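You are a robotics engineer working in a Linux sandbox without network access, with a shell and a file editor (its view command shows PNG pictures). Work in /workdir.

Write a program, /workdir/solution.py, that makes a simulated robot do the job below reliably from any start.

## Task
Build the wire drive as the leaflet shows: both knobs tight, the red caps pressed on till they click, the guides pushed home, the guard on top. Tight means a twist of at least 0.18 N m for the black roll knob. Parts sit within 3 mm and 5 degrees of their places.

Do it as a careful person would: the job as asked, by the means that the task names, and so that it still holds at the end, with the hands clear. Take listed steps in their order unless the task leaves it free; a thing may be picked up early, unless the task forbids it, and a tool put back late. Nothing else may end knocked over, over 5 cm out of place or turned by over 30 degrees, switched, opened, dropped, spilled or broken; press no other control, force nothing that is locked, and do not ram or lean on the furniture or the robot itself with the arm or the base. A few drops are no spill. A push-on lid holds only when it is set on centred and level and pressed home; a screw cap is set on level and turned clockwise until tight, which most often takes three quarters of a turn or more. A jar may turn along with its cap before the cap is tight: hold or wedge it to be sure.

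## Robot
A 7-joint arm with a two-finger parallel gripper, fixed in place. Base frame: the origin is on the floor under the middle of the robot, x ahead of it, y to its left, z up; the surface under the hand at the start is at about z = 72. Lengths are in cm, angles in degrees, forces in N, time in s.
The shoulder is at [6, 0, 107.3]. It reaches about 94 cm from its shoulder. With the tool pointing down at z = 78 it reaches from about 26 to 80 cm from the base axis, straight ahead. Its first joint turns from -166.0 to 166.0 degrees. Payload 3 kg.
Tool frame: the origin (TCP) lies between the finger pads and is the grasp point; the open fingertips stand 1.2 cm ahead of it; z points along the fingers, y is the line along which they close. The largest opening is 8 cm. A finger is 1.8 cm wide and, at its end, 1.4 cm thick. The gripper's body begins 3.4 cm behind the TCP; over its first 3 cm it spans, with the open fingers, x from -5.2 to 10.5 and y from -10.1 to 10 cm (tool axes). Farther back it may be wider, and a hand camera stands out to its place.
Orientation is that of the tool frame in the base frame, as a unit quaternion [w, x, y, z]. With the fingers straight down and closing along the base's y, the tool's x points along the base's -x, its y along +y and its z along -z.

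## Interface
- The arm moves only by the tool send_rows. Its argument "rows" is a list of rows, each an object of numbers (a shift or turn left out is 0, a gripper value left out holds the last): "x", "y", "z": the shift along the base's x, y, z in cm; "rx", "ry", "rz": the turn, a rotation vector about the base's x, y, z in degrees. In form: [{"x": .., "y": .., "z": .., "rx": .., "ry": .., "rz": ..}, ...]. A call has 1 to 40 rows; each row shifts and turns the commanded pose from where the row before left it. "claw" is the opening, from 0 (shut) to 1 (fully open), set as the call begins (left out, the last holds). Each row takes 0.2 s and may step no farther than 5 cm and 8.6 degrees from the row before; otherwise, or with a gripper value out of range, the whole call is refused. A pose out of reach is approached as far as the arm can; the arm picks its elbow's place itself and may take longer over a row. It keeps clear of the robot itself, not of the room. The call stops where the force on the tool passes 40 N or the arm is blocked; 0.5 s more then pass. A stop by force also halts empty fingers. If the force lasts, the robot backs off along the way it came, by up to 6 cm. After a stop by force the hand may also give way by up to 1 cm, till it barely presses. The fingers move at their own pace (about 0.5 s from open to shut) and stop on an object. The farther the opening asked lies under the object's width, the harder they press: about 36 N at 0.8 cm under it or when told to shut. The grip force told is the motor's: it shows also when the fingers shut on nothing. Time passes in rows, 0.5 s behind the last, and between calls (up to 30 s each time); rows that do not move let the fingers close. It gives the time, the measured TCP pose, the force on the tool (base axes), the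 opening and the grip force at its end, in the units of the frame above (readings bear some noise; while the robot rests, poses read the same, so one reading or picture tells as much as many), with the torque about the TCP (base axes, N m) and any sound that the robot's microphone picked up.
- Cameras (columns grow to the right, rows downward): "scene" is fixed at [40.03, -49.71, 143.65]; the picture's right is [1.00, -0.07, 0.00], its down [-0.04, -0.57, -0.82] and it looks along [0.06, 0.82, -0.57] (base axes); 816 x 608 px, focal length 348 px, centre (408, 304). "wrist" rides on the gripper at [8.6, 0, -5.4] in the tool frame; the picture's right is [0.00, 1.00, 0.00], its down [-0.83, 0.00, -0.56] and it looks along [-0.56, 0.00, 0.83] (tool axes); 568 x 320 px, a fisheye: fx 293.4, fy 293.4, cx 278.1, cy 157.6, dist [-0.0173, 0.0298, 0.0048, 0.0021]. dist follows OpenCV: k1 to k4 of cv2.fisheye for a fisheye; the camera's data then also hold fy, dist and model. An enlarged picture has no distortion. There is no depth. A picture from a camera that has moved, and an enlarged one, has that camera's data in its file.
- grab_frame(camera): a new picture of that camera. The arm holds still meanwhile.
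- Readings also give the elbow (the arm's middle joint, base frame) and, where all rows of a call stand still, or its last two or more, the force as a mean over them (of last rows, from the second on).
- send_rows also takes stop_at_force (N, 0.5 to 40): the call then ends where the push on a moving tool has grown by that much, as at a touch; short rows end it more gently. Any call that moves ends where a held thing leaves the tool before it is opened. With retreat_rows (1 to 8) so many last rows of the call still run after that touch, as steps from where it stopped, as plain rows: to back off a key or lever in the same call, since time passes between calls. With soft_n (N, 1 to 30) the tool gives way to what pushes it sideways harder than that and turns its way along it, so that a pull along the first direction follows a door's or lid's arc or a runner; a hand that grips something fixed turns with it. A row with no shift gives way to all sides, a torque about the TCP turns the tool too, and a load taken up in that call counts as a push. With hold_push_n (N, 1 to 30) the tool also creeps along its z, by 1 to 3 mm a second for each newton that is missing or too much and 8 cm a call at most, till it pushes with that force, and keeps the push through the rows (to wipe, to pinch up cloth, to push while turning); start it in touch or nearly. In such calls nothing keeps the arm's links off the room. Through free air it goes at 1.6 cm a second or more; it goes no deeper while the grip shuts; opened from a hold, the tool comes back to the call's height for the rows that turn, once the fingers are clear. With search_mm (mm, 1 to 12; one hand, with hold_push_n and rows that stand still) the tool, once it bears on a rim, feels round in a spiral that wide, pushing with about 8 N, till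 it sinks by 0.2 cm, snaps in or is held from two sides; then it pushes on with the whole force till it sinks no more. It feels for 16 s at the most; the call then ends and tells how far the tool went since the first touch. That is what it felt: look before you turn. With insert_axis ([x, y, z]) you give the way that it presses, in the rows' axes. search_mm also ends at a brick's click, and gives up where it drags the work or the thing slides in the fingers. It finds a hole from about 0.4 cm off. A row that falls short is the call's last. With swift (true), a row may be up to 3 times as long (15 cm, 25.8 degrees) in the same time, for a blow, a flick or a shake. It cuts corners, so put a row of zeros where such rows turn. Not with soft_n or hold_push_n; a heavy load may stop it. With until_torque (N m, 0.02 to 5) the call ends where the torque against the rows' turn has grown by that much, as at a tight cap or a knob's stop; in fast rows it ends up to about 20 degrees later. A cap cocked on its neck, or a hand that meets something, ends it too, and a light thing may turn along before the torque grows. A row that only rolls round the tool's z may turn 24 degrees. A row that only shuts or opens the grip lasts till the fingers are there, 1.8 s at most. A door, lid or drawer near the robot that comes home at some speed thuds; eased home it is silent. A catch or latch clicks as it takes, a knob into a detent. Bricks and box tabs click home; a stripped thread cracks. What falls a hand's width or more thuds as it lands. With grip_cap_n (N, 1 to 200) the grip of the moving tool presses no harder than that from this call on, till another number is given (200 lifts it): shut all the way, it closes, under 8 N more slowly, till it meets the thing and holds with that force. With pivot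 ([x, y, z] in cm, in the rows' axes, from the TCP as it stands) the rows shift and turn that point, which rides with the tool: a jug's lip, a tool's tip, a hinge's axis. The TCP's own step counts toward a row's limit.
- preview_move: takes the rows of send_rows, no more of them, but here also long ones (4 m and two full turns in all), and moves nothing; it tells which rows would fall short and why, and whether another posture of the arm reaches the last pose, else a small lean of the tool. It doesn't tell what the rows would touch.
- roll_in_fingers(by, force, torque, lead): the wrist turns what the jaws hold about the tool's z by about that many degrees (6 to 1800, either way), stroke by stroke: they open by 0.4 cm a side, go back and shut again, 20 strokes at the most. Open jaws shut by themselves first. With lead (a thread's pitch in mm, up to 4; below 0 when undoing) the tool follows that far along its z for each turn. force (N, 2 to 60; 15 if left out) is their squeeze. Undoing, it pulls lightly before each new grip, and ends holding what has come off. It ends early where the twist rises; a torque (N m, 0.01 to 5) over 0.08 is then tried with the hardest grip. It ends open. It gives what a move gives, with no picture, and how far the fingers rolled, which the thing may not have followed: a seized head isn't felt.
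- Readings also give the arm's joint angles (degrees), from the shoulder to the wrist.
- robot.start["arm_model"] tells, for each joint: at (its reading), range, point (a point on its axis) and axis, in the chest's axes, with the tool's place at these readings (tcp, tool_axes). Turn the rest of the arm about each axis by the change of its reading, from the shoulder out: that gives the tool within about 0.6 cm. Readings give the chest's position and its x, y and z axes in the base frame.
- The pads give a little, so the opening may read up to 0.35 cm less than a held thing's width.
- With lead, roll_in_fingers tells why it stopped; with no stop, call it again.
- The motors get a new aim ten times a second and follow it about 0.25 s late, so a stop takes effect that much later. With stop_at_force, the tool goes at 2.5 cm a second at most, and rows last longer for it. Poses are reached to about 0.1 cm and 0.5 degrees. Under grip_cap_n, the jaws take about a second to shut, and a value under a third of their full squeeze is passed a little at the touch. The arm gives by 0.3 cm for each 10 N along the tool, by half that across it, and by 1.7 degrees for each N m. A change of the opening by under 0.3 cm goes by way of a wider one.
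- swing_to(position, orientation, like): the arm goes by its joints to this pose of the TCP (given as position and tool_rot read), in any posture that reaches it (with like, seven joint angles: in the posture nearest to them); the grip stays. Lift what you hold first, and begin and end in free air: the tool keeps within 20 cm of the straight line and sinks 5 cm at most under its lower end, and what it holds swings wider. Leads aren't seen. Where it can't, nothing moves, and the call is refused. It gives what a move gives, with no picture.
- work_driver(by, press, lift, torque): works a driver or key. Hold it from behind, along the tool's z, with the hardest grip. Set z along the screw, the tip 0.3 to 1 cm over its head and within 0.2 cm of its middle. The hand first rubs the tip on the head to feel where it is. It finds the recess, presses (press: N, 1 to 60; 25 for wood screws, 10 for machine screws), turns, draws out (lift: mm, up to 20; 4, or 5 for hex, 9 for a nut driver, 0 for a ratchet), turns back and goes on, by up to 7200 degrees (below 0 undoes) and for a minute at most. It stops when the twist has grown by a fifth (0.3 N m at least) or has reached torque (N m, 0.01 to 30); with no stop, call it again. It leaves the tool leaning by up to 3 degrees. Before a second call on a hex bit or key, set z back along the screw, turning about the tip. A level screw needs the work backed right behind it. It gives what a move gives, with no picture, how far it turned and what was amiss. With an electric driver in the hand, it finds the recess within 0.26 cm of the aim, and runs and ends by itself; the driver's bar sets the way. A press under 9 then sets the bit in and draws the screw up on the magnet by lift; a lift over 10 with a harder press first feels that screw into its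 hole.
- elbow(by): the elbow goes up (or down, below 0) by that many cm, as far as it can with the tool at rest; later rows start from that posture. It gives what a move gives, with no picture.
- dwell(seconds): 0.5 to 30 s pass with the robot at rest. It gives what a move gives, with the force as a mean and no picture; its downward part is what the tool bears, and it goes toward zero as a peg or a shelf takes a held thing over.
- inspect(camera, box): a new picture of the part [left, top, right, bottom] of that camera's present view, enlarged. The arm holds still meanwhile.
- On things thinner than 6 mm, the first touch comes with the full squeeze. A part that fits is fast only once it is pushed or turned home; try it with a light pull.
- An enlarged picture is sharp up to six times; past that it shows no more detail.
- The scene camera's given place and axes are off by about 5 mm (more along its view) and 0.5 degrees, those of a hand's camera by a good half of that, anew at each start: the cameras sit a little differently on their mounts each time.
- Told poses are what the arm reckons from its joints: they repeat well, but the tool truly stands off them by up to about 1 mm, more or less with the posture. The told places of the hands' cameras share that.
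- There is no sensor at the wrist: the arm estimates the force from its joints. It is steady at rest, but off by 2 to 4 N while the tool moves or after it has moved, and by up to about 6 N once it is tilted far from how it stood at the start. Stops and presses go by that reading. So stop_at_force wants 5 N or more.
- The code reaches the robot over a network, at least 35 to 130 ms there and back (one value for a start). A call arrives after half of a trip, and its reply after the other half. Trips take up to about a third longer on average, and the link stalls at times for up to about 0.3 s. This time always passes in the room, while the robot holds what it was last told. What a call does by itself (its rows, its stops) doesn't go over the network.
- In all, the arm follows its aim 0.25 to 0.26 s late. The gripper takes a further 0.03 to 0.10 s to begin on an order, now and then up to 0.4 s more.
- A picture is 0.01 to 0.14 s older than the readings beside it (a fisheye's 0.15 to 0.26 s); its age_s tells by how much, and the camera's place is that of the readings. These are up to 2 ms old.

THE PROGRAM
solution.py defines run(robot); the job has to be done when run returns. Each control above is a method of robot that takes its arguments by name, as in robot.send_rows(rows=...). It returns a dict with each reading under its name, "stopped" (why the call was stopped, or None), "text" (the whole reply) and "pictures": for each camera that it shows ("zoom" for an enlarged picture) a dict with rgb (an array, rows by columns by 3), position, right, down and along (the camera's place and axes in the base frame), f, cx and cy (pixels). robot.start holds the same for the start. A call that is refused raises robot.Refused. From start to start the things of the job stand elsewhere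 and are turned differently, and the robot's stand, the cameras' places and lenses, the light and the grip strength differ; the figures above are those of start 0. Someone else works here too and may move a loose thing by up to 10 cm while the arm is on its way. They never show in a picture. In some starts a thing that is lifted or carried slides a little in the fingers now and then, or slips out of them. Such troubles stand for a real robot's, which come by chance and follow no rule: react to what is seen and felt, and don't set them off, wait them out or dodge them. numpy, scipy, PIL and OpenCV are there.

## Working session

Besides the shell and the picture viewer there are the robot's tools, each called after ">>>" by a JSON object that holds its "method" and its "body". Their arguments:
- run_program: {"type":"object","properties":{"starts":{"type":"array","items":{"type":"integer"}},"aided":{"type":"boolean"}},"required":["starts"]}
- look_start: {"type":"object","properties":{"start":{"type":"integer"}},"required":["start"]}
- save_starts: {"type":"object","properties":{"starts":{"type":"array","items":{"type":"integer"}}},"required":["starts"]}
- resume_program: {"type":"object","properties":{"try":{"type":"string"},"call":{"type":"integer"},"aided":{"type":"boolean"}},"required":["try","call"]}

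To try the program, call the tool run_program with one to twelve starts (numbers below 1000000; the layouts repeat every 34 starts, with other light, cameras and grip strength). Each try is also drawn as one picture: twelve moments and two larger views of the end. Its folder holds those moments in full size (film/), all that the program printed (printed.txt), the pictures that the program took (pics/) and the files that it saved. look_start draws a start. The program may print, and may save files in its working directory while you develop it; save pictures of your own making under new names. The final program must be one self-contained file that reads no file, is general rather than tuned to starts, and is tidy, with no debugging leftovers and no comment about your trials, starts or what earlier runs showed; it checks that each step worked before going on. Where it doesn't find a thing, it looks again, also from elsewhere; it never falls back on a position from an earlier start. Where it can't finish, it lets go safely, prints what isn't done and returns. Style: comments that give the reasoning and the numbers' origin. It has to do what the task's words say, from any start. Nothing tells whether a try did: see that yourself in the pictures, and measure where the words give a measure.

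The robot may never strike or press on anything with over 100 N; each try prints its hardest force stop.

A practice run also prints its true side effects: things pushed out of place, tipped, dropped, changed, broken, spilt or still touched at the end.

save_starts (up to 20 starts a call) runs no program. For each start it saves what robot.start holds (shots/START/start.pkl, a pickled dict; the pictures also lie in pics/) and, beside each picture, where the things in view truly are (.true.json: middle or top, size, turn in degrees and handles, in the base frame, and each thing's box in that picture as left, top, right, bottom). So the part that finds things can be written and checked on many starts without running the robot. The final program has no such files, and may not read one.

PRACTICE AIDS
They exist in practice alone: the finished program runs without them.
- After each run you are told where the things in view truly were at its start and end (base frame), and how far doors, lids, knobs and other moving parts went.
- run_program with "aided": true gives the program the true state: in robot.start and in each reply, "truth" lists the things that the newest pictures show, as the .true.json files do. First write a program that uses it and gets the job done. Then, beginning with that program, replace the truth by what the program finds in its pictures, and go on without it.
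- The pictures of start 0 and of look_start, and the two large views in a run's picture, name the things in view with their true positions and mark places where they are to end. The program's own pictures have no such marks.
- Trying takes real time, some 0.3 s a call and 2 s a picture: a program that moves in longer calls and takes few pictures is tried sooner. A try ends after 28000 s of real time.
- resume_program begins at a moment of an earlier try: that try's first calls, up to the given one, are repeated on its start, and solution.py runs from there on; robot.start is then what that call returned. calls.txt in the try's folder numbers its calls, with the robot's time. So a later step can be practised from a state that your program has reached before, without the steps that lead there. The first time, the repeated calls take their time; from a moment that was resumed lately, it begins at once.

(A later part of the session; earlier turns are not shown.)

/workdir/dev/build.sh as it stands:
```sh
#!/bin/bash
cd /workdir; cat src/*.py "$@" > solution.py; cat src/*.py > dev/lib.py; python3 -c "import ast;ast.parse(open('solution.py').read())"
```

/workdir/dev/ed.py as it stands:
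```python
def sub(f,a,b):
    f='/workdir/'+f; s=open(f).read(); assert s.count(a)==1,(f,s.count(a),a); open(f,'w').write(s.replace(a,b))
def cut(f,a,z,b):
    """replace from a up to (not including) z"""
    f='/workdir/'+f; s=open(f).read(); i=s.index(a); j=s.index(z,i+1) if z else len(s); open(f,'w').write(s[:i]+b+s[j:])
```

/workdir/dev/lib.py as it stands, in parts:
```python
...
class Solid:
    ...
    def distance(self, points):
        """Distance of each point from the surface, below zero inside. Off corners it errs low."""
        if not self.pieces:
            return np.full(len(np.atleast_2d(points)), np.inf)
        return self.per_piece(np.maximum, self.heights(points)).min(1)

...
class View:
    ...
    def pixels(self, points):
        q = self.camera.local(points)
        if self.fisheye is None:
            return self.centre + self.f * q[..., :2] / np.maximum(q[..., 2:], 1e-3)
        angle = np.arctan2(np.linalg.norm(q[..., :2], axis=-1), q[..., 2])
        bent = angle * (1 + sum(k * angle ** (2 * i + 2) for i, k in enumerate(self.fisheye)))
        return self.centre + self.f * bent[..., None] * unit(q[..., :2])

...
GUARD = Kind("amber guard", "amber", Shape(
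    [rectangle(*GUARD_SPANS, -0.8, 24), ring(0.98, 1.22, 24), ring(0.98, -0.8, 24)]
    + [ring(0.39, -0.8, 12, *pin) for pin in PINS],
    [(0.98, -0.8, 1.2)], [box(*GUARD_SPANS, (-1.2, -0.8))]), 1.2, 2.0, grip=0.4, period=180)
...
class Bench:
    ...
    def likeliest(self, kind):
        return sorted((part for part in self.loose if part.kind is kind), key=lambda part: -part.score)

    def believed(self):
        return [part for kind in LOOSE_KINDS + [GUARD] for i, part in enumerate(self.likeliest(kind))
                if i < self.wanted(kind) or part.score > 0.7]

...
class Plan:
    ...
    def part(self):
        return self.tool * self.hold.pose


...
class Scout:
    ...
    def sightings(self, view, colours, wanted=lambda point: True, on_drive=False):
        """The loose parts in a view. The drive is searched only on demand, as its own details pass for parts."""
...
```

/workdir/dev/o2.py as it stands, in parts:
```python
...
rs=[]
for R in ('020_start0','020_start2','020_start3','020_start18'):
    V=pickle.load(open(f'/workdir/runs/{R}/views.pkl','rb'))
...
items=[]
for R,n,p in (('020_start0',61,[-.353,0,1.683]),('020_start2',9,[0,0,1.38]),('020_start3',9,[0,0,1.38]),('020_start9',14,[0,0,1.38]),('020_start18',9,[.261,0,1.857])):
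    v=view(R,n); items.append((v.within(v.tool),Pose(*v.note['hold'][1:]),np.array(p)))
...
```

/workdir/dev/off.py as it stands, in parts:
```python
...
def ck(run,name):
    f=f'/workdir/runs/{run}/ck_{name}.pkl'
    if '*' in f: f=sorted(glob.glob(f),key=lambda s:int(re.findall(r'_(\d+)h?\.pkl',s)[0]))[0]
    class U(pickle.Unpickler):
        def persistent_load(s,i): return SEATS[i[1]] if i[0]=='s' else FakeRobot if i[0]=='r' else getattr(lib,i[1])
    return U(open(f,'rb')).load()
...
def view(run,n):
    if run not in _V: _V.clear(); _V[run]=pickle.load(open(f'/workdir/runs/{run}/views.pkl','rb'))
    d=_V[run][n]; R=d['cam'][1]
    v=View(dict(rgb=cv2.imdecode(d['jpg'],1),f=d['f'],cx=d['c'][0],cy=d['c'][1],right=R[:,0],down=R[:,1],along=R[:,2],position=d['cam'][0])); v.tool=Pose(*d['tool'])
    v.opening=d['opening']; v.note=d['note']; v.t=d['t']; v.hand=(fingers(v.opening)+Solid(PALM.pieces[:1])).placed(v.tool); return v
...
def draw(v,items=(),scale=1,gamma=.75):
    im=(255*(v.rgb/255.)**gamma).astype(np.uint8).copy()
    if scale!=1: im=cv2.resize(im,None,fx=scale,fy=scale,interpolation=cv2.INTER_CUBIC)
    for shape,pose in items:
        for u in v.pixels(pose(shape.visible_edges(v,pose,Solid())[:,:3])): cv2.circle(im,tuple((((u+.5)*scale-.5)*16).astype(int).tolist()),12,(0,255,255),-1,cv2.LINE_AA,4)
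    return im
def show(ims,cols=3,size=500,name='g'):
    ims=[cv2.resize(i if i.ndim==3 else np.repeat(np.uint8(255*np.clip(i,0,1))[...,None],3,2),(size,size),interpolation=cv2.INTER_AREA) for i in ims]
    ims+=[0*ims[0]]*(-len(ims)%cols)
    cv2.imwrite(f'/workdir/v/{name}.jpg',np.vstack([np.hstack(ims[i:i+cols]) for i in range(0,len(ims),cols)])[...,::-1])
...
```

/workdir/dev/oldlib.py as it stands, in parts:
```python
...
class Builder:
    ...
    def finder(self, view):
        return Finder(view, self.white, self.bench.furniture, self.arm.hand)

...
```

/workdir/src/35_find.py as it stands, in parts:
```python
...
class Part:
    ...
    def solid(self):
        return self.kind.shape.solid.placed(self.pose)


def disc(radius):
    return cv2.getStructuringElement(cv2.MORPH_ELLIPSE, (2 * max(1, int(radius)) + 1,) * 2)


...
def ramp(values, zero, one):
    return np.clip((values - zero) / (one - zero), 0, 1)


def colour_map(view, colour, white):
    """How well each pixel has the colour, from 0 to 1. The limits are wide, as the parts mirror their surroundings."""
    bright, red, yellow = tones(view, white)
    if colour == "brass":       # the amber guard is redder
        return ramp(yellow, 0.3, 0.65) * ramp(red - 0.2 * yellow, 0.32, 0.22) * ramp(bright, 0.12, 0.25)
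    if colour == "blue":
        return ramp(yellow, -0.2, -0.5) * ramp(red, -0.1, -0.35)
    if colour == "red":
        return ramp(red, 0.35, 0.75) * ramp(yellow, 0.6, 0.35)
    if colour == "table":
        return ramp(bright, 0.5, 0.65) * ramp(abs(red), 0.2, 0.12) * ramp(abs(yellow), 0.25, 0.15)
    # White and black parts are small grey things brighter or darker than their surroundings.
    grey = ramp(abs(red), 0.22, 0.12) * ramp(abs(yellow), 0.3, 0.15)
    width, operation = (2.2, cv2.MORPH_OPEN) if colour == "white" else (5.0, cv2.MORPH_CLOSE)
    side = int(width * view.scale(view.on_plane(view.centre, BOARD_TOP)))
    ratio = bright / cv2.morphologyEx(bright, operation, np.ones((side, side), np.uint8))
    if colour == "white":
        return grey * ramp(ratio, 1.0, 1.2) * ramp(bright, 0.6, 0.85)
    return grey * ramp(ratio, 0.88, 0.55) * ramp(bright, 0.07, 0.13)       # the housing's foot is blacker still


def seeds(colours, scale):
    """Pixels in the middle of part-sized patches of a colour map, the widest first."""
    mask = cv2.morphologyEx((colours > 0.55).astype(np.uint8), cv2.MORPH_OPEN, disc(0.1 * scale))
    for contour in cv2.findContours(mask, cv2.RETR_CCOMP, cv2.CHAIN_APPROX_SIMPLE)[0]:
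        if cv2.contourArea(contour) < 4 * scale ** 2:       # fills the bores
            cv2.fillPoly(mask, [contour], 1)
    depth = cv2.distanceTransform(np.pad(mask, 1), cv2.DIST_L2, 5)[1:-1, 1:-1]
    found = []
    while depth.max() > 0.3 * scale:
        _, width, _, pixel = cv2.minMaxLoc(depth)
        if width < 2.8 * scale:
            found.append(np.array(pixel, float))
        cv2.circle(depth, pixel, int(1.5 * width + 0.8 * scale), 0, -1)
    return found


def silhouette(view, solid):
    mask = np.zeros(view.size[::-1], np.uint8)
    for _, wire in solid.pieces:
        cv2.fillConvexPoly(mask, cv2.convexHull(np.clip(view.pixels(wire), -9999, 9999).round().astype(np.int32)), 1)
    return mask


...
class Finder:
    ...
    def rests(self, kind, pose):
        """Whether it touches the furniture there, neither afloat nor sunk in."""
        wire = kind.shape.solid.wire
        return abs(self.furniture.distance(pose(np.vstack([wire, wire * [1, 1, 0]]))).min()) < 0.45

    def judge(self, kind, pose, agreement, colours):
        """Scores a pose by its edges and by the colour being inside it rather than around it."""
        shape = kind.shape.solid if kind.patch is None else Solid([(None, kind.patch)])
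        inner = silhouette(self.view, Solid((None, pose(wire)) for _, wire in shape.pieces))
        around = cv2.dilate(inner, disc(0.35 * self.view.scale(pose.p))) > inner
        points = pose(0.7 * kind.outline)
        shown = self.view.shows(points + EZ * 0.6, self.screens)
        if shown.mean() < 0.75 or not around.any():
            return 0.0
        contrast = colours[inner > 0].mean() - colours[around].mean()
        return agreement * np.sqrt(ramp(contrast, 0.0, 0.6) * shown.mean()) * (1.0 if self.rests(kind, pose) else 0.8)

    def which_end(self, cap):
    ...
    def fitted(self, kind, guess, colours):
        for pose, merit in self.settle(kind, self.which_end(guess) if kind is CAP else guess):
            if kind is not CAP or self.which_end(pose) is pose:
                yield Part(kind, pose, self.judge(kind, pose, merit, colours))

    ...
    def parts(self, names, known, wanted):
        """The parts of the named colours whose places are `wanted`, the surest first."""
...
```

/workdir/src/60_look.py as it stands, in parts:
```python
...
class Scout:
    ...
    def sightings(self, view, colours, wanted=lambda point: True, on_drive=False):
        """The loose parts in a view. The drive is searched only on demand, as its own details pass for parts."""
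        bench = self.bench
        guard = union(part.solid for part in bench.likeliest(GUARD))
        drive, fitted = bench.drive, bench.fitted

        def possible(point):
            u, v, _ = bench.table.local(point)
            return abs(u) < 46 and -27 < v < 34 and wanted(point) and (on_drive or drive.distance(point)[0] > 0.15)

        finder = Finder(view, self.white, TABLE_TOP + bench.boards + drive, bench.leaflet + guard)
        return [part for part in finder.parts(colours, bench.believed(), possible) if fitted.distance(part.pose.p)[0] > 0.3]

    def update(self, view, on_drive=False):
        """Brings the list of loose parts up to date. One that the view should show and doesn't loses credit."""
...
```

View /workdir/v/g.jpg

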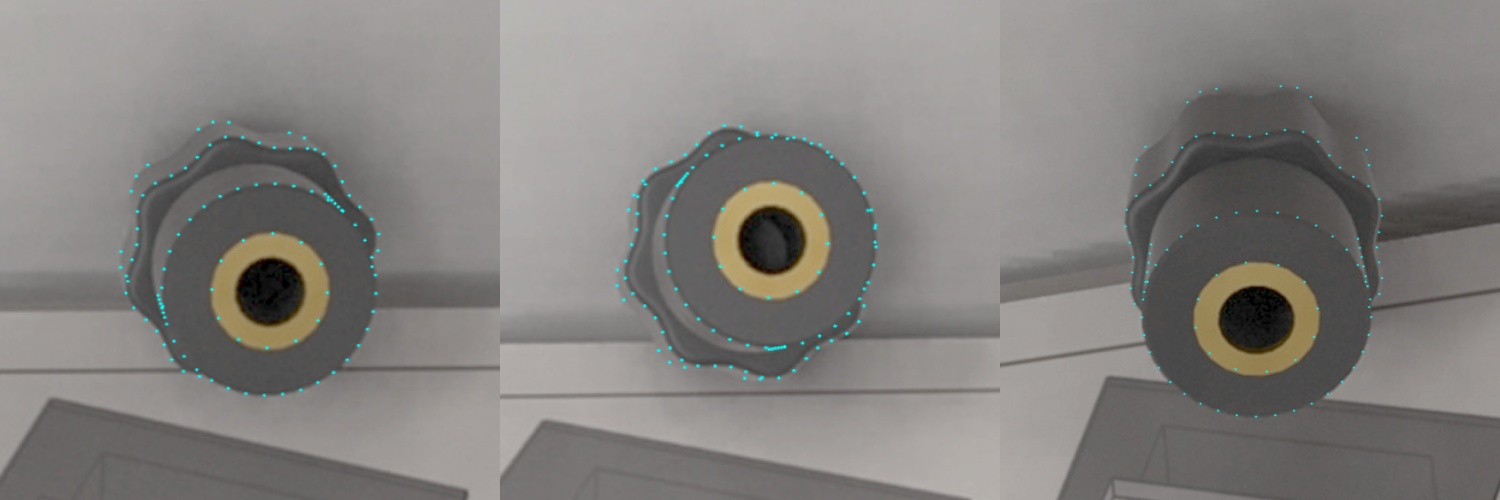

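```bash
cd /workdir/dev; python3 - <<'E'
from ed import *
f='src/35_find.py'
sub(f,"    return grey * ramp(ratio, 0.88, 0.55) * ramp(bright, 0.07, 0.13)       # the housing's foot is blacker still",
      "    return grey * ramp(ratio, 0.95, 0.3) * ramp(bright, 0.07, 0.13)        # the housing's foot is blacker still")
cut(f,'def seeds','def silhouette','''def seeds(colours, scale):
    """Pixels in the middle of part-sized patches of a colour map, the strongest and widest first."""
    found = []
    for least in (0.65, 0.42):
        mask = cv2.morphologyEx((colours > least).astype(np.uint8), cv2.MORPH_OPEN, disc(0.1 * scale))
        for contour in cv2.findContours(mask, cv2.RETR_CCOMP, cv2.CHAIN_APPROX_SIMPLE)[0]:
            if cv2.contourArea(contour) < 4 * scale ** 2:       # fills the bores
                cv2.fillPoly(mask, [contour], 1)
        depth = cv2.distanceTransform(np.pad(mask, 1), cv2.DIST_L2, 5)[1:-1, 1:-1]
        while depth.max() > 0.3 * scale:
            _, width, _, pixel = cv2.minMaxLoc(depth)
            if width < 2.8 * scale and all(np.hypot(*(pixel - other)) > 0.7 * scale for other in found):
                found.append(np.array(pixel, float))
            cv2.circle(depth, pixel, int(1.5 * width + 0.8 * scale), 0, -1)
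    return found


''')
sub(f,'''        contrast = colours[inner > 0].mean() - colours[around].mean()
        return agreement * np.sqrt(ramp(contrast, 0.0, 0.6) * shown.mean()) * (1.0 if self.rests(kind, pose) else 0.8)
''','''        contrast = ramp(np.median(colours[inner > 0]) - colours[around].mean(), 0, 0.3 if kind.colour == "black" else 0.7)
        return agreement * np.sqrt(contrast * shown.mean()) * (1.0 if self.rests(kind, pose) else 0.8)
''')
f='src/60_look.py'
sub(f,'''        return [part for part in finder.parts(colours, bench.believed(), possible) if fitted.distance(part.pose.p)[0] > 0.3]
''','''        return [part for part in finder.parts(colours, bench.believed(), possible)
                if fitted.distance(part.pose.p)[0] > 0.3 and bench.leaflet.distance(part.solid.wire).min() > 0]
''')
E
cd ..; dev/build.sh dev/aid.py; export OMP_NUM_THREADS=1 OPENBLAS_NUM_THREADS=1; NT=1 python3 dev/reg.py c;  NT=1 python3 dev/reg.py s 1 50
```

```text
brass thrust washer  ok  25 med 0.71 p10 0.65 | off 0 miss 0 | false 1 max 0.39
brass guide block    ok  13 med 0.79 p10 0.69 | off 0 miss 0 | false 3 max 0.55
blue drive roll      ok  25 med 0.79 p10 0.74 | off 0 miss 3 | false 4 max 0.92
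white inlet guide    ok  10 med 0.80 p10 0.74 | off 1 miss 3 | false 8 max 0.56
black roll knob      ok  24 med 0.70 p10 0.61 | off 0 miss 0 | false 14 max 0.60
red axle cap         ok  18 med 0.75 p10 0.68 | off 1 miss 0 | false 0 max 0.00
black pressure roll  ok  12 med 0.81 p10 0.76 | off 0 miss 0 | false 15 max 0.59
brass outlet guide   ok   2 med 0.79 p10 0.77 | off 1 miss 0 | false 1 max 0.38
151 views 1.7 s each
20_0#8 whiguide false 0.56; 20_0#78 whiguide off 0.59 e0.8; 20_0#78 blaknob false 0.54; 20_0#113 braguide off 0.70 e0.5; 20_0#113 blaknob false 0.60; 20_0#113 blaknob false 0.59; 20_0#129 blaknob false 0.50; 20_0#140 redcap off 0.74 e0.5; 20_2#41 whiguide miss 0.00; 20_2#49 whiguide miss 0.00; 20_2#97 whiguide miss 0.00; 20_2#131 blaroll false 0.53; 20_3#14 brawasher ok 0.43; 20_3#26 bluroll miss 0.00; 20_3#26 bluroll false 0.82; 20_3#28 bluroll miss 0.00; 20_3#28 bluroll false 0.92; 20_3#29 bluroll miss 0.00; 20_3#29 bluroll false 0.89; 20_3#30 bluroll false 0.88; 20_3#51 blaroll false 0.58; 20_3#88 brablock false 0.55; 20_3#147 blaroll false 0.59; 20_3#147 blaroll false 0.57; 20_3#147 blaroll false 0.57
brass thrust washer  ok  42 med 0.86 p10 0.82 | off 0 miss 0 | false 5 max 0.49
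blue drive roll      ok  42 med 0.84 p10 0.70 | off 1 miss 0 | false 0 max 0.00
white inlet guide    ok  24 med 0.83 p10 0.78 | off 0 miss 0 | false 21 max 0.54
brass guide block    ok  14 med 0.88 p10 0.76 | off 0 miss 0 | false 29 max 0.74
brass outlet guide   ok  33 med 0.76 p10 0.68 | off 0 miss 1 | false 21 max 0.63
black roll knob      ok  48 med 0.77 p10 0.70 | off 1 miss 0 | false 180 max 0.67
red axle cap         ok  54 med 0.73 p10 0.68 | off 0 miss 0 | false 18 max 0.52
black pressure roll  ok  38 med 0.84 p10 0.75 | off 2 miss 0 | false 2 max 0.46
72 views 9.4 s each
20_0#1 braguide false 0.61; 20_0#1 blaknob false 0.57; 20_0#4 whiguide false 0.51; 20_0#5 blaknob false 0.51; 20_0#10 blaknob false 0.58; 20_0#10 blaknob false 0.53; 20_0#10 brablock false 0.52; 20_0#12 brablock false 0.58; 20_0#15 blaknob false 0.51; 20_12#1 blaknob false 0.57; 20_12#1 blaknob false 0.51; 20_12#2 brawasher ok 0.42; 20_12#2 blaknob false 0.57; 20_12#2 blaknob false 0.52; 20_12#5 blaroll off 0.83 e1.2; 20_12#5 blaknob false 0.67; 20_12#8 blaknob false 0.54; 20_12#10 blaknob false 0.58; 20_12#10 brablock false 0.53; 20_12#11 braguide miss 0.00; 20_12#11 brablock false 0.68; 20_12#12 blaknob false 0.54; 20_12#13 brablock false 0.54; 20_12#13 blaknob false 0.52; 20_18#1 brablock false 0.74; 20_18#1 braguide false 0.51; 20_18#4 blaknob off 0.75 e0.8; 20_18#5 blaknob false 0.60; 20_18#76 braguide false 0.56; 20_18#78 brablock false 0.71; 20_2#1 whiguide false 0.54; 20_2#2 blaknob false 0.61; 20_2#2 braguide false 0.58; 20_2#5 blaknob false 0.62; 20_2#6 redcap false 0.52; 20_2#112 braguide false 0.54; 20_2#114 brablock false 0.60; 20_3#1 brablock false 0.54; 20_3#1 brablock false 0.50; 20_3#2 blaknob false 0.55; 20_3#5 blaknob false 0.56; 20_3#89 brablock false 0.50; 20_3#91 braguide false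 0.50; 20_9#1 bluroll off 0.59 e0.7; 20_9#1 braguide false 0.57; 20_9#2 braguide false 0.63; 20_9#2 braguide false 0.55; 20_9#37 blaknob false 0.57; 20_9#37 blaknob false 0.51; 20_9#40 blaknob false 0.52
```

```bash
cd /workdir; cat > dev/o1.py <<'E'
from off import *
ims=[]
for R,n,col in (('020_start18',1,'brass'),('020_start12',11,'brass'),('020_start9',2,'brass'),('020_start0',1,'black'),('020_start12',5,'black'),('020_start2',2,'black'),('020_start2',5,'black'),('020_start12',1,'black')):
    b=ck(R,'survey1'); b.bench.loose=b.bench.likeliest(GUARD); v=view(R,n); F=[f for f in b.sightings(v,[col]) if f.score>.5]
    im=draw(v,[(f.kind.shape,f.pose) for f in F])
    for f in F: cv2.putText(im,f'{f.kind.name.split()[-1]}{f.score:.2f}',tuple((v.pixels(f.pose.p)+[-40,-22]).astype(int).tolist()),0,.65,(255,0,255),2)
    ims.append(im)
show(ims,4,390)
E
python3 dev/o1.py
```

```text
(no output)
```

View /workdir/v/g.jpg

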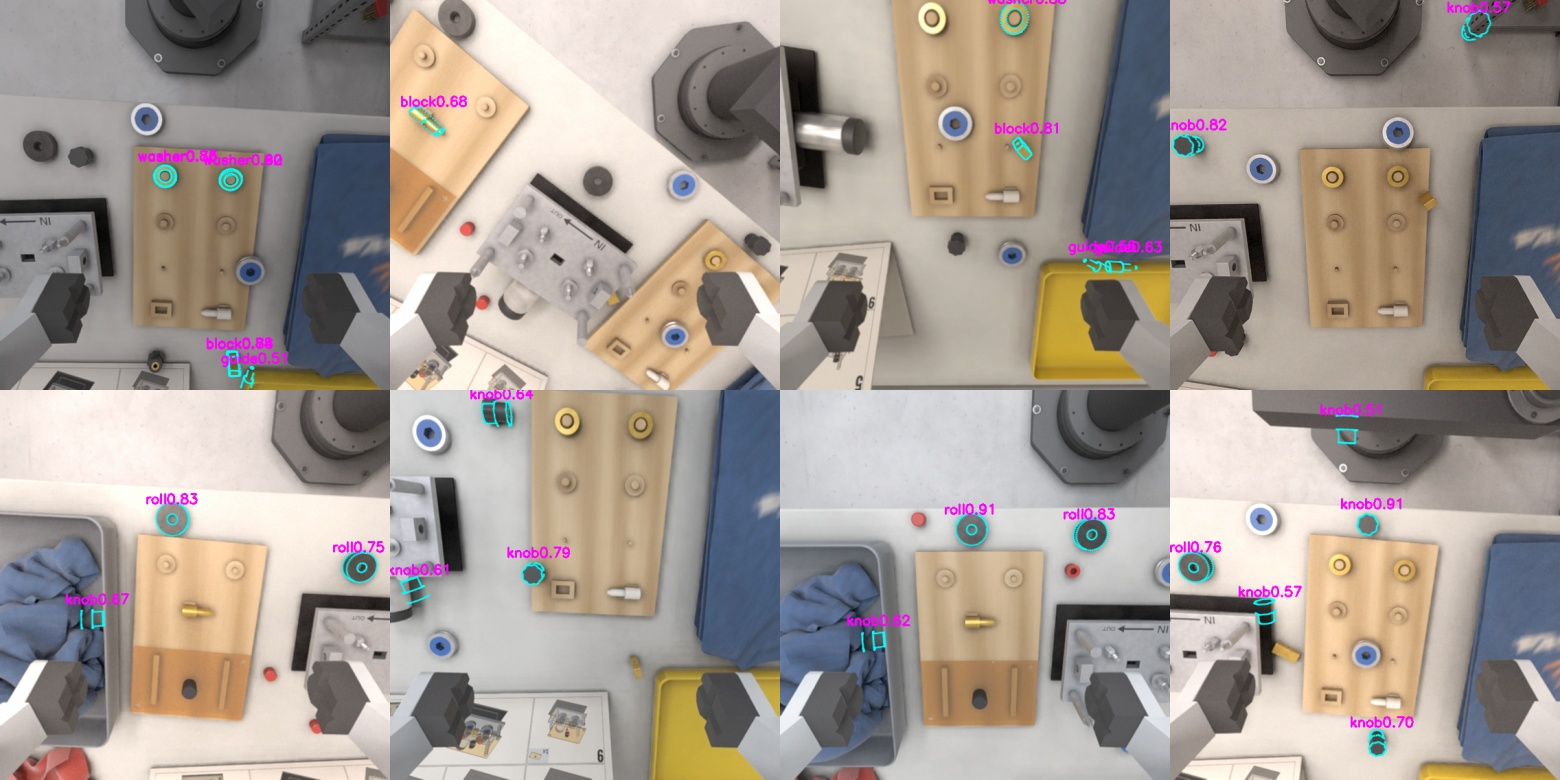

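```bash
cd /workdir; wc -l src/*.py; ls dev runs
```

```text
   11 src/00_head.py
  242 src/10_geometry.py
   96 src/20_view.py
   85 src/25_fit.py
  209 src/30_models.py
  224 src/35_find.py
  101 src/40_survey.py
  184 src/50_arm.py
  330 src/55_plan.py
  167 src/60_look.py
  126 src/70_build.py
  219 src/80_assemble.py
   12 src/90_run.py
 2006 total
dev:
aid.py
base0.py
build.sh
col.py
collect.py
e1.py
e2.py
e3.py
e4.py
e5.py
e6.py
ed.py
grid.py
holds.py
idf.py
idf2.py
idg.py
idg2.py
idh.py
idp.py
idp2.py
idq.py
lg.sh
lib.py
m1.py
m2.py
mkreg.py
mont.py
o1.py
o2.py
off.py
oldlib.py
ortho0.py
reg.py
rv.py
show.py
t1.py
t10.py
t11.py
t2.py
t3.py
t4.py
t5.py
t6.py
t7.py
t8.py
t9.py
t_find.py
tab.py
tab2.py
util.py
x1.py
x2.py
xs.py

runs:
002_start1
004_start6
005_start2
006_start2
007_start2
008_start36
008_start37
008_start42
008_start44
008_start46
008_start52
009_start30
010_start30
011_start30
012_start30
013_start30
014_start30
015_start30
016_start30
017_start30
018_start30
019_start0
019_start18
019_start2
019_start3
020_start0
020_start12
020_start18
020_start2
020_start3
020_start9
```

```bash
cd /workdir; cat src/00_head.py src/10_geometry.py src/20_view.py src/25_fit.py
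```

```text
"""Builds the wire drive in the leaflet's order."""

from copy import copy
from dataclasses import dataclass
from functools import cached_property
from itertools import compress

import cv2
import numpy as np
from scipy.spatial import ConvexHull
from scipy.spatial.transform import Rotation


# ---------------------------------------------------------------------------
# Geometry (cm and degrees throughout)
# ---------------------------------------------------------------------------

EX, EY, EZ = np.eye(3)


def turn(vector):
    """Rotation matrix of a rotation vector given in degrees."""
    return Rotation.from_rotvec(vector, degrees=True).as_matrix()


def turn_vector(matrix):
    return Rotation.from_matrix(matrix).as_rotvec(degrees=True)


def unit(v):
    return v / (np.linalg.norm(v, axis=-1, keepdims=True) + 1e-12)


def wrap(angle, period=360):
    return (angle + period / 2) % period - period / 2


def dot(a, b):
    return (a * b).sum(-1)


def heading(v):
    return np.degrees(np.arctan2(v[..., 1], v[..., 0]))


def angle_between(a, b):
    return np.degrees(np.arccos(np.clip(dot(unit(a), unit(b)), -1, 1)))


def shortest_turn(a, b):
    """The smallest rotation that takes direction a to direction b."""
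    axis = np.cross(a, b)
    if np.linalg.norm(axis) < 1e-6:
        axis = np.cross(a, EX if abs(a[0]) < 0.9 else EY)
    return turn(unit(axis) * angle_between(a, b))


class Pose:
    """A rigid placement, or an array of them: pose * pose chains them, pose(points) maps points."""

    def __init__(self, p=(0, 0, 0), R=np.eye(3)):
        self.p, self.R = np.array(p, float), np.array(R, float)

    def __mul__(self, other):
        return Pose(self.p + (self.R @ other.p[..., None])[..., 0], self.R @ other.R)

    def __getitem__(self, index):
        return Pose(self.p[index], self.R[index])

    def __call__(self, points):
        offset = self.p[:, None] if self.p.ndim > 1 and np.ndim(points) > 1 else self.p
        return np.asarray(points, float) @ self.R.swapaxes(-1, -2) + offset

    def local(self, points):
        return (np.asarray(points, float) - self.p) @ self.R

    def inverse(self):
        back = self.R.swapaxes(-1, -2)
        return Pose(-(back @ self.p[..., None])[..., 0], back)

    def shifted(self, by):
        return Pose(self.p + by, self.R)

    @property
    def axis(self):
        return self.R[..., 2]

    @property
    def yaw(self):
        return heading(self.R[..., 0])


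def about(axis, angle):
    return turn(np.multiply.outer(angle, axis))


def level(p, yaw=0.0):
    return Pose(p, about(EZ, yaw))


def spun(pose, angle):
    return pose * Pose(R=about(EZ, angle))


def stacked(poses):
    return Pose([pose.p for pose in poses], [pose.R for pose in poses])


class Solid:
    """A union of convex pieces. Each is the planes of its faces (outward normal and
    offset) and a wire of points along its sharp edges."""

    def __init__(self, pieces=()):
        self.pieces = list(pieces)

    def __add__(self, other):
        return Solid(self.pieces + other.pieces)

    @cached_property
    def planes(self):
        return np.vstack([planes for planes, _ in self.pieces])

    @cached_property
    def wire(self):
        return np.vstack([wire for _, wire in self.pieces])

    def per_piece(self, operation, values):
        starts = np.cumsum([0] + [len(planes) for planes, _ in self.pieces[:-1]])
        return operation.reduceat(values, starts, axis=1)

    def placed(self, pose):
        turned = [(planes[:, :3] @ pose.R.T, planes[:, 3], wire) for planes, wire in self.pieces]
        return Solid((np.c_[normals, offsets - normals @ pose.p], pose(wire)) for normals, offsets, wire in turned)

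    def heights(self, points):
        return np.atleast_2d(points) @ self.planes[:, :3].T + self.planes[:, 3]

    def distance(self, points):
        """Distance of each point from the surface, below zero inside. Off corners it errs low."""
        if not self.pieces:
            return np.full(len(np.atleast_2d(points)), np.inf)
        return self.per_piece(np.maximum, self.heights(points)).min(1)

    def near(self, points, reach):
        """The pieces within reach of any of the points."""
        if not self.pieces:
            return self
        close = self.per_piece(np.maximum, self.heights(points)).min(0) < reach
        return Solid(compress(self.pieces, close))

    def skin(self, spacing):
        """Points all over its surface."""
        points = []
        for planes, wire in self.pieces:
            spans = zip(wire.min(0), wire.max(0))
            cloud = grid(*[np.linspace(a, b, int((b - a) / spacing) + 2) for a, b in spans])
            heights = cloud @ planes[:, :3].T + planes[:, 3]
            onto_faces = cloud - heights.max(1, keepdims=True) * planes[heights.argmax(1), :3]
            points += [wire, onto_faces[abs(heights.max(1)) < spacing / 2]]
        points = np.vstack(points)
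        return points[self.distance(points) < 0.05]

    def hides(self, points, eye, grow):
        """Which points it hides from the eye, with its faces moved out by `grow`."""
        if not self.pieces or not len(points):
            return np.zeros(len(points), bool)
        start = self.heights(points) - grow
        rise = self.heights(eye) - grow - start
        crossing = -start / np.where(abs(rise) < 1e-9, 1e-9, rise)
        enter = self.per_piece(np.maximum, np.where(rise < 0, crossing, 0))
        leave = self.per_piece(np.minimum, np.where(rise < 0, 1, crossing))
        return (np.maximum(enter, 0) < np.minimum(leave, 1)).any(1)


def convex(corners, spacing=0.4):
    hull = ConvexHull(corners)
    wire = [hull.points[hull.vertices]]
    for face, neighbours in enumerate(hull.neighbors):
        for k, other in enumerate(neighbours):
            if face < other and angle_between(hull.equations[face, :3], hull.equations[other, :3]) > 25:
                a, b = hull.points[np.delete(hull.simplices[face], k)]
                wire.append(np.linspace(a, b, int(np.linalg.norm(b - a) / spacing) + 2)[1:-1])
    return Solid([(np.unique(hull.equations.round(5), axis=0), np.vstack(wire))])


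def grid(*ticks):
    return np.stack(np.meshgrid(*ticks, indexing="ij"), -1).reshape(-1, len(ticks))


def box(x, y, z, spacing=0.4):
    """A box from its (from, to) spans along x, y and z."""
    return convex(grid(x, y, z), spacing)


def cylinder(radius, z0, z1, x=0.0, y=0.0):
    return convex(np.vstack([ring(radius, z, 16, x, y)[:, :3] for z in (z0, z1)]), 1.0)


def union(solids):
    return sum(solids, Solid())


# Edges are arrays with one row for each sample: its point, then its direction.

def line(a, b, n):
    a, b = np.array(a, float), np.array(b, float)
    along = 0.05 + 0.9 * (np.arange(n) + 0.5) / n       # corners are left out
    return np.c_[a + along[:, None] * (b - a), np.tile(unit(b - a), (n, 1))]


def polygon(corners, z, n):
    return np.vstack([line([*a, z], [*b, z], n) for a, b in zip(corners, np.roll(corners, -1, 0))])


def rectangle(x, y, z, n):
    return polygon([(x[0], y[0]), (x[1], y[0]), (x[1], y[1]), (x[0], y[1])], z, n)


def hexagon(across_flats, z, n, x=0.0, y=0.0):
    """Its corners point along y."""
    t = np.radians(np.arange(30, 390, 60))
    return polygon(across_flats / 3 ** 0.5 * np.c_[np.cos(t), np.sin(t)] + [x, y], z, n)


def ring(radius, z, n, x=0.0, y=0.0):
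    t = np.arange(n) * 2 * np.pi / n
    c, s = np.cos(t), np.sin(t)
    return np.c_[x + radius * c, y + radius * s, z + 0 * t, -s, c, 0 * t]


def lobes(radius, depth, z, count=8):
    """A wavy ring, with a crest on x."""
    t = np.arange(6 * count) * np.pi / (3 * count)
    r, dr = radius + depth * np.cos(count * t), -count * depth * np.sin(count * t)
    c, s = np.cos(t), np.sin(t)
    return np.c_[r * c, r * s, z + 0 * t, unit(np.c_[dr * c - r * s, dr * s + r * c, 0 * t])]


def cuboid(x, y, z, n):
    uprights = [line([a, b, z[0]], [a, b, z[1]], n) for a in x for b in y]
    return np.vstack([rectangle(x, y, height, n) for height in z] + uprights)


def flanks(eye, radius, z0, z1, x=0.0, y=0.0):
    """The two lines along which an upright cylinder's wall turns from the eye."""
    d = eye[:2] - [x, y]
    towards, spread = np.arctan2(d[1], d[0]), np.arccos(min(1, radius / (np.hypot(*d) + 1e-9)))
    feet = [(x + radius * np.cos(t), y + radius * np.sin(t)) for t in (towards - spread, towards + spread)]
    return np.vstack([line([*foot, z0], [*foot, z1], 6) for foot in feet])


def moved_edges(pose, edges):
    return np.c_[pose(edges[:, :3]), edges[:, 3:] @ pose.R.T]


# ---------------------------------------------------------------------------
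# Pictures
# ---------------------------------------------------------------------------

class View:
    """One picture with its camera's pose (the told one unless another is given) and the hand in it."""

    def __init__(self, picture, camera=None, hand=Solid()):
        self.rgb, self.hand = picture["rgb"], hand
        self.f, self.centre = picture["f"], np.array([picture["cx"], picture["cy"]])
        self.fisheye = picture.get("dist")
        axes = np.array([picture[k] for k in ("right", "down", "along")], float).T
        self.camera = camera or Pose(picture["position"], Rotation.from_matrix(axes).as_matrix())
        self.size = np.array(self.rgb.shape[1::-1])
        self.known_slopes = {}

    def within(self, frame):
        """The same picture, with the camera's place given in another frame."""
        view = copy(self)
        view.camera, view.hand = frame.inverse() * self.camera, self.hand.placed(frame.inverse())
        return view

    @property
    def eye(self):
        return self.camera.p

    def pixels(self, points):
        q = self.camera.local(points)
        if self.fisheye is None:
            return self.centre + self.f * q[..., :2] / np.maximum(q[..., 2:], 1e-3)
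        angle = np.arctan2(np.linalg.norm(q[..., :2], axis=-1), q[..., 2])
        bent = angle * (1 + sum(k * angle ** (2 * i + 2) for i, k in enumerate(self.fisheye)))
        return self.centre + self.f * bent[..., None] * unit(q[..., :2])

    def shifted_pixels(self, points, shifts):
        """The points' pixels in an undistorted picture, with a row for each shift."""
        x, y, z = np.float32(self.camera.local(points).T[:, None]) + np.float32(shifts @ self.camera.R).T[..., None]
        zoom = np.float32(self.f) / np.maximum(z, 1e-3)
        return np.stack([x * zoom, y * zoom], -1) + np.float32(self.centre)

    def inside(self, pixels, border=3):
        return ((pixels > border) & (pixels < self.size - 1 - border)).all(-1)

    def shows(self, points, screens=Solid(), border=3):
        return self.inside(self.pixels(points), border) & ~(screens + self.hand).hides(points, self.eye, 0)

    def on_plane(self, pixels, z):
        """Where the rays of an undistorted picture meet the level plane at z."""
        q = (np.asarray(pixels, float) - self.centre) / self.f
        rays = np.concatenate([q, np.ones_like(q[..., :1])], -1) @ self.camera.R.T
        return self.eye + rays * (z - self.eye[2]) / np.minimum(rays[..., 2:], -1e-3)

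    def scale(self, point):
        """Pixels per cm at that point."""
        return self.f / max(self.camera.local(point)[2], 1.0)

    @cached_property
    def smooth(self):
        # The root evens out contrast, so that edges between dark faces count too.
        return cv2.GaussianBlur(np.sqrt(self.rgb.astype(np.float32) + 4), (0, 0), 1.0)

    def slopes(self, blur):
        """Products of the blurred picture's slopes (xx, yy, xy), from which the contrast
        across any direction follows."""
        if blur not in self.known_slopes:
            image = cv2.GaussianBlur(self.smooth, (0, 0), blur) * blur
            dx, dy = (cv2.Sobel(image, -1, *order, ksize=1) for order in ((1, 0), (0, 1)))
            self.known_slopes[blur] = np.stack([(dx * dx).sum(2), (dy * dy).sum(2), (dx * dy).sum(2)], -1) / 4
        return self.known_slopes[blur]

    def project_edges(self, edges):
        """Pixels of edge samples and the edges' normals in the picture."""
        at = self.pixels(edges[..., :3])
        along = unit(self.pixels(edges[..., :3] + 0.01 * edges[..., 3:]) - at)
        return at, along[..., ::-1] * [1, -1]

    def find_edges(self, at, normal, reach):
        """Distance along each normal to the best edge within reach, and its strength."""
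        steps = np.arange(-reach - 1, reach + 1.01, 0.5)
        across = at[:, None] + steps[:, None] * normal[:, None]
        along = (normal[:, ::-1] * [1, -1])[:, None]
        profile = np.mean([sample(self.smooth, across + k * along, cv2.INTER_CUBIC) for k in (-2, 0, 2)], 0)
        slope = np.linalg.norm(profile[:, 2:] - profile[:, :-2], axis=2)
        mid = slope[:, 1:-1]
        merit = ((mid >= slope[:, 2:]) & (mid > slope[:, :-2])) * mid * np.exp(-(steps[2:-2] / reach) ** 2)
        rows, best = np.arange(len(at)), merit.argmax(1)
        before, peak, after = (slope[rows, best + k] for k in range(3))
        fine = np.clip(0.25 * (before - after) / np.minimum(before - 2 * peak + after, -1e-6), -0.25, 0.25)
        return steps[best + 2] + fine, peak * (merit.max(1) > 0)


def sample(image, pixels, how=cv2.INTER_LINEAR):
    """The image's values at a two-dimensional array of pixels."""
    return cv2.remap(image, np.clip(pixels, -9, 9999).astype(np.float32), None, how, borderMode=cv2.BORDER_REPLICATE)


# ---------------------------------------------------------------------------
# Fitting shapes to pictures
# ---------------------------------------------------------------------------

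class Shape:
    """A thing's solid and its sharp edges. `walls` are its upright cylinders
    (radius, from, to, x, y), whose outline depends on where the eye is."""

    def __init__(self, edges, walls=(), solids=()):
        self.edges, self.walls = np.vstack(edges), walls
        self.solid = union(list(solids) + [cylinder(*wall) for wall in walls])

    def visible_edges(self, view, pose, screens):
        """The edge samples that the view shows past the screens, in the thing's own frame."""
        eye = pose.local(view.eye)
        edges = np.vstack([self.edges] + [flanks(eye, *wall) for wall in self.walls])
        edges = edges[view.inside(view.pixels(pose(edges[:, :3])))]
        edges = edges[~self.solid.hides(edges[:, :3], eye, -0.02)]      # shrunk, to spare its own edges
        return edges[~(screens + view.hand).hides(pose(edges[:, :3]), view.eye, 0.04)]


class Pairing:
    """A shape's edges, each paired with the best edge near it in one picture."""

    def __init__(self, view, shape, pose, reach, screens):
        self.view, self.reach = view, max(2.5, reach * view.scale(pose.p))
        edges = shape.visible_edges(view, pose, screens)
        at, self.normal = view.project_edges(moved_edges(pose, edges))
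        offset, strength = view.find_edges(at, self.normal, self.reach) if len(edges) else np.zeros((2, 0))
        self.points, self.found = edges[:, :3], at + offset[:, None] * self.normal
        self.weight = np.clip((strength - 0.08) / 0.3, 0, 1)     # grain stays under 0.08

    def misses(self, pose):
        return ((self.view.pixels(pose(self.points)) - self.found) * self.normal).sum(1)

    def agreement(self, pose):
        """For each edge sample, from 0 to 1: whether the picture has an edge right there."""
        return np.sqrt(self.weight) * np.exp(-(self.misses(pose) / (0.6 * self.reach)) ** 2)


def nudged(pose, x):
    """The pose shifted and turned about its origin by x, in the base's axes."""
    return Pose(pose.p + x[:3], turn(x[3:]) @ pose.R)


def fit(shape, pose, views, spread, reaches, screens=Solid()):
    """Moves a shape till its edges lie on those in the views, looking for them within
    ever smaller reaches. `spread` says how far each of its six freedoms may be off.
    Returns the pose and the share of its edges that the pictures bear out."""
    x, spread = np.zeros(6), np.maximum(spread, 1e-5)
    for reach in reaches:
        pairs = [Pairing(view, shape, nudged(pose, x), reach, screens) for view in views]
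        weight = np.concatenate([pair.weight for pair in pairs])
        if len(weight) < 8:
            return pose, 0.0
        width = np.concatenate([np.full(len(pair.weight), pair.reach / 3) for pair in pairs])

        def misses(y):
            return np.concatenate([pair.misses(nudged(pose, y)) for pair in pairs]) / width

        miss = misses(x)
        slope = np.array([misses(x + 1e-3 * step) - miss for step in np.eye(6)]).T / 1e-3
        change = np.zeros(6)
        for _ in range(5):
            # Far-off pairs are mostly mistaken ones, so they count less and less.
            trust = 0.3 * weight / (1 + (miss + slope @ change) ** 2) ** 2
            change = -np.linalg.solve(slope.T @ (slope * trust[:, None]) + np.diag(spread ** -2.0),
                                      slope.T @ (trust * miss) + x / spread ** 2)
        x += change
    pose = nudged(pose, x)
    # A glimpse of one or two edges proves little, however well they match.
    return pose, float(sum(pair.agreement(pose).sum() for pair in pairs) / max(len(weight), 40))


def rate_shifts(shape, pose, view, shifts, blur, screens=Solid()):
    """Rates each shift of a shape by how much edge the picture has under its edges."""
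    edges = moved_edges(pose, shape.visible_edges(view, pose, screens))
    if len(edges) < 8:
        return np.zeros(len(shifts))
    normal = view.project_edges(edges)[1]
    slopes = sample(view.slopes(max(1, round(blur * view.scale(pose.p)))), view.shifted_pixels(edges[:, :3], shifts))
    across = np.einsum("snk,nk->sn", slopes, np.float32(np.c_[normal ** 2, 2 * normal.prod(1)]))
    return np.tanh(np.sqrt(abs(across))).mean(1)
```

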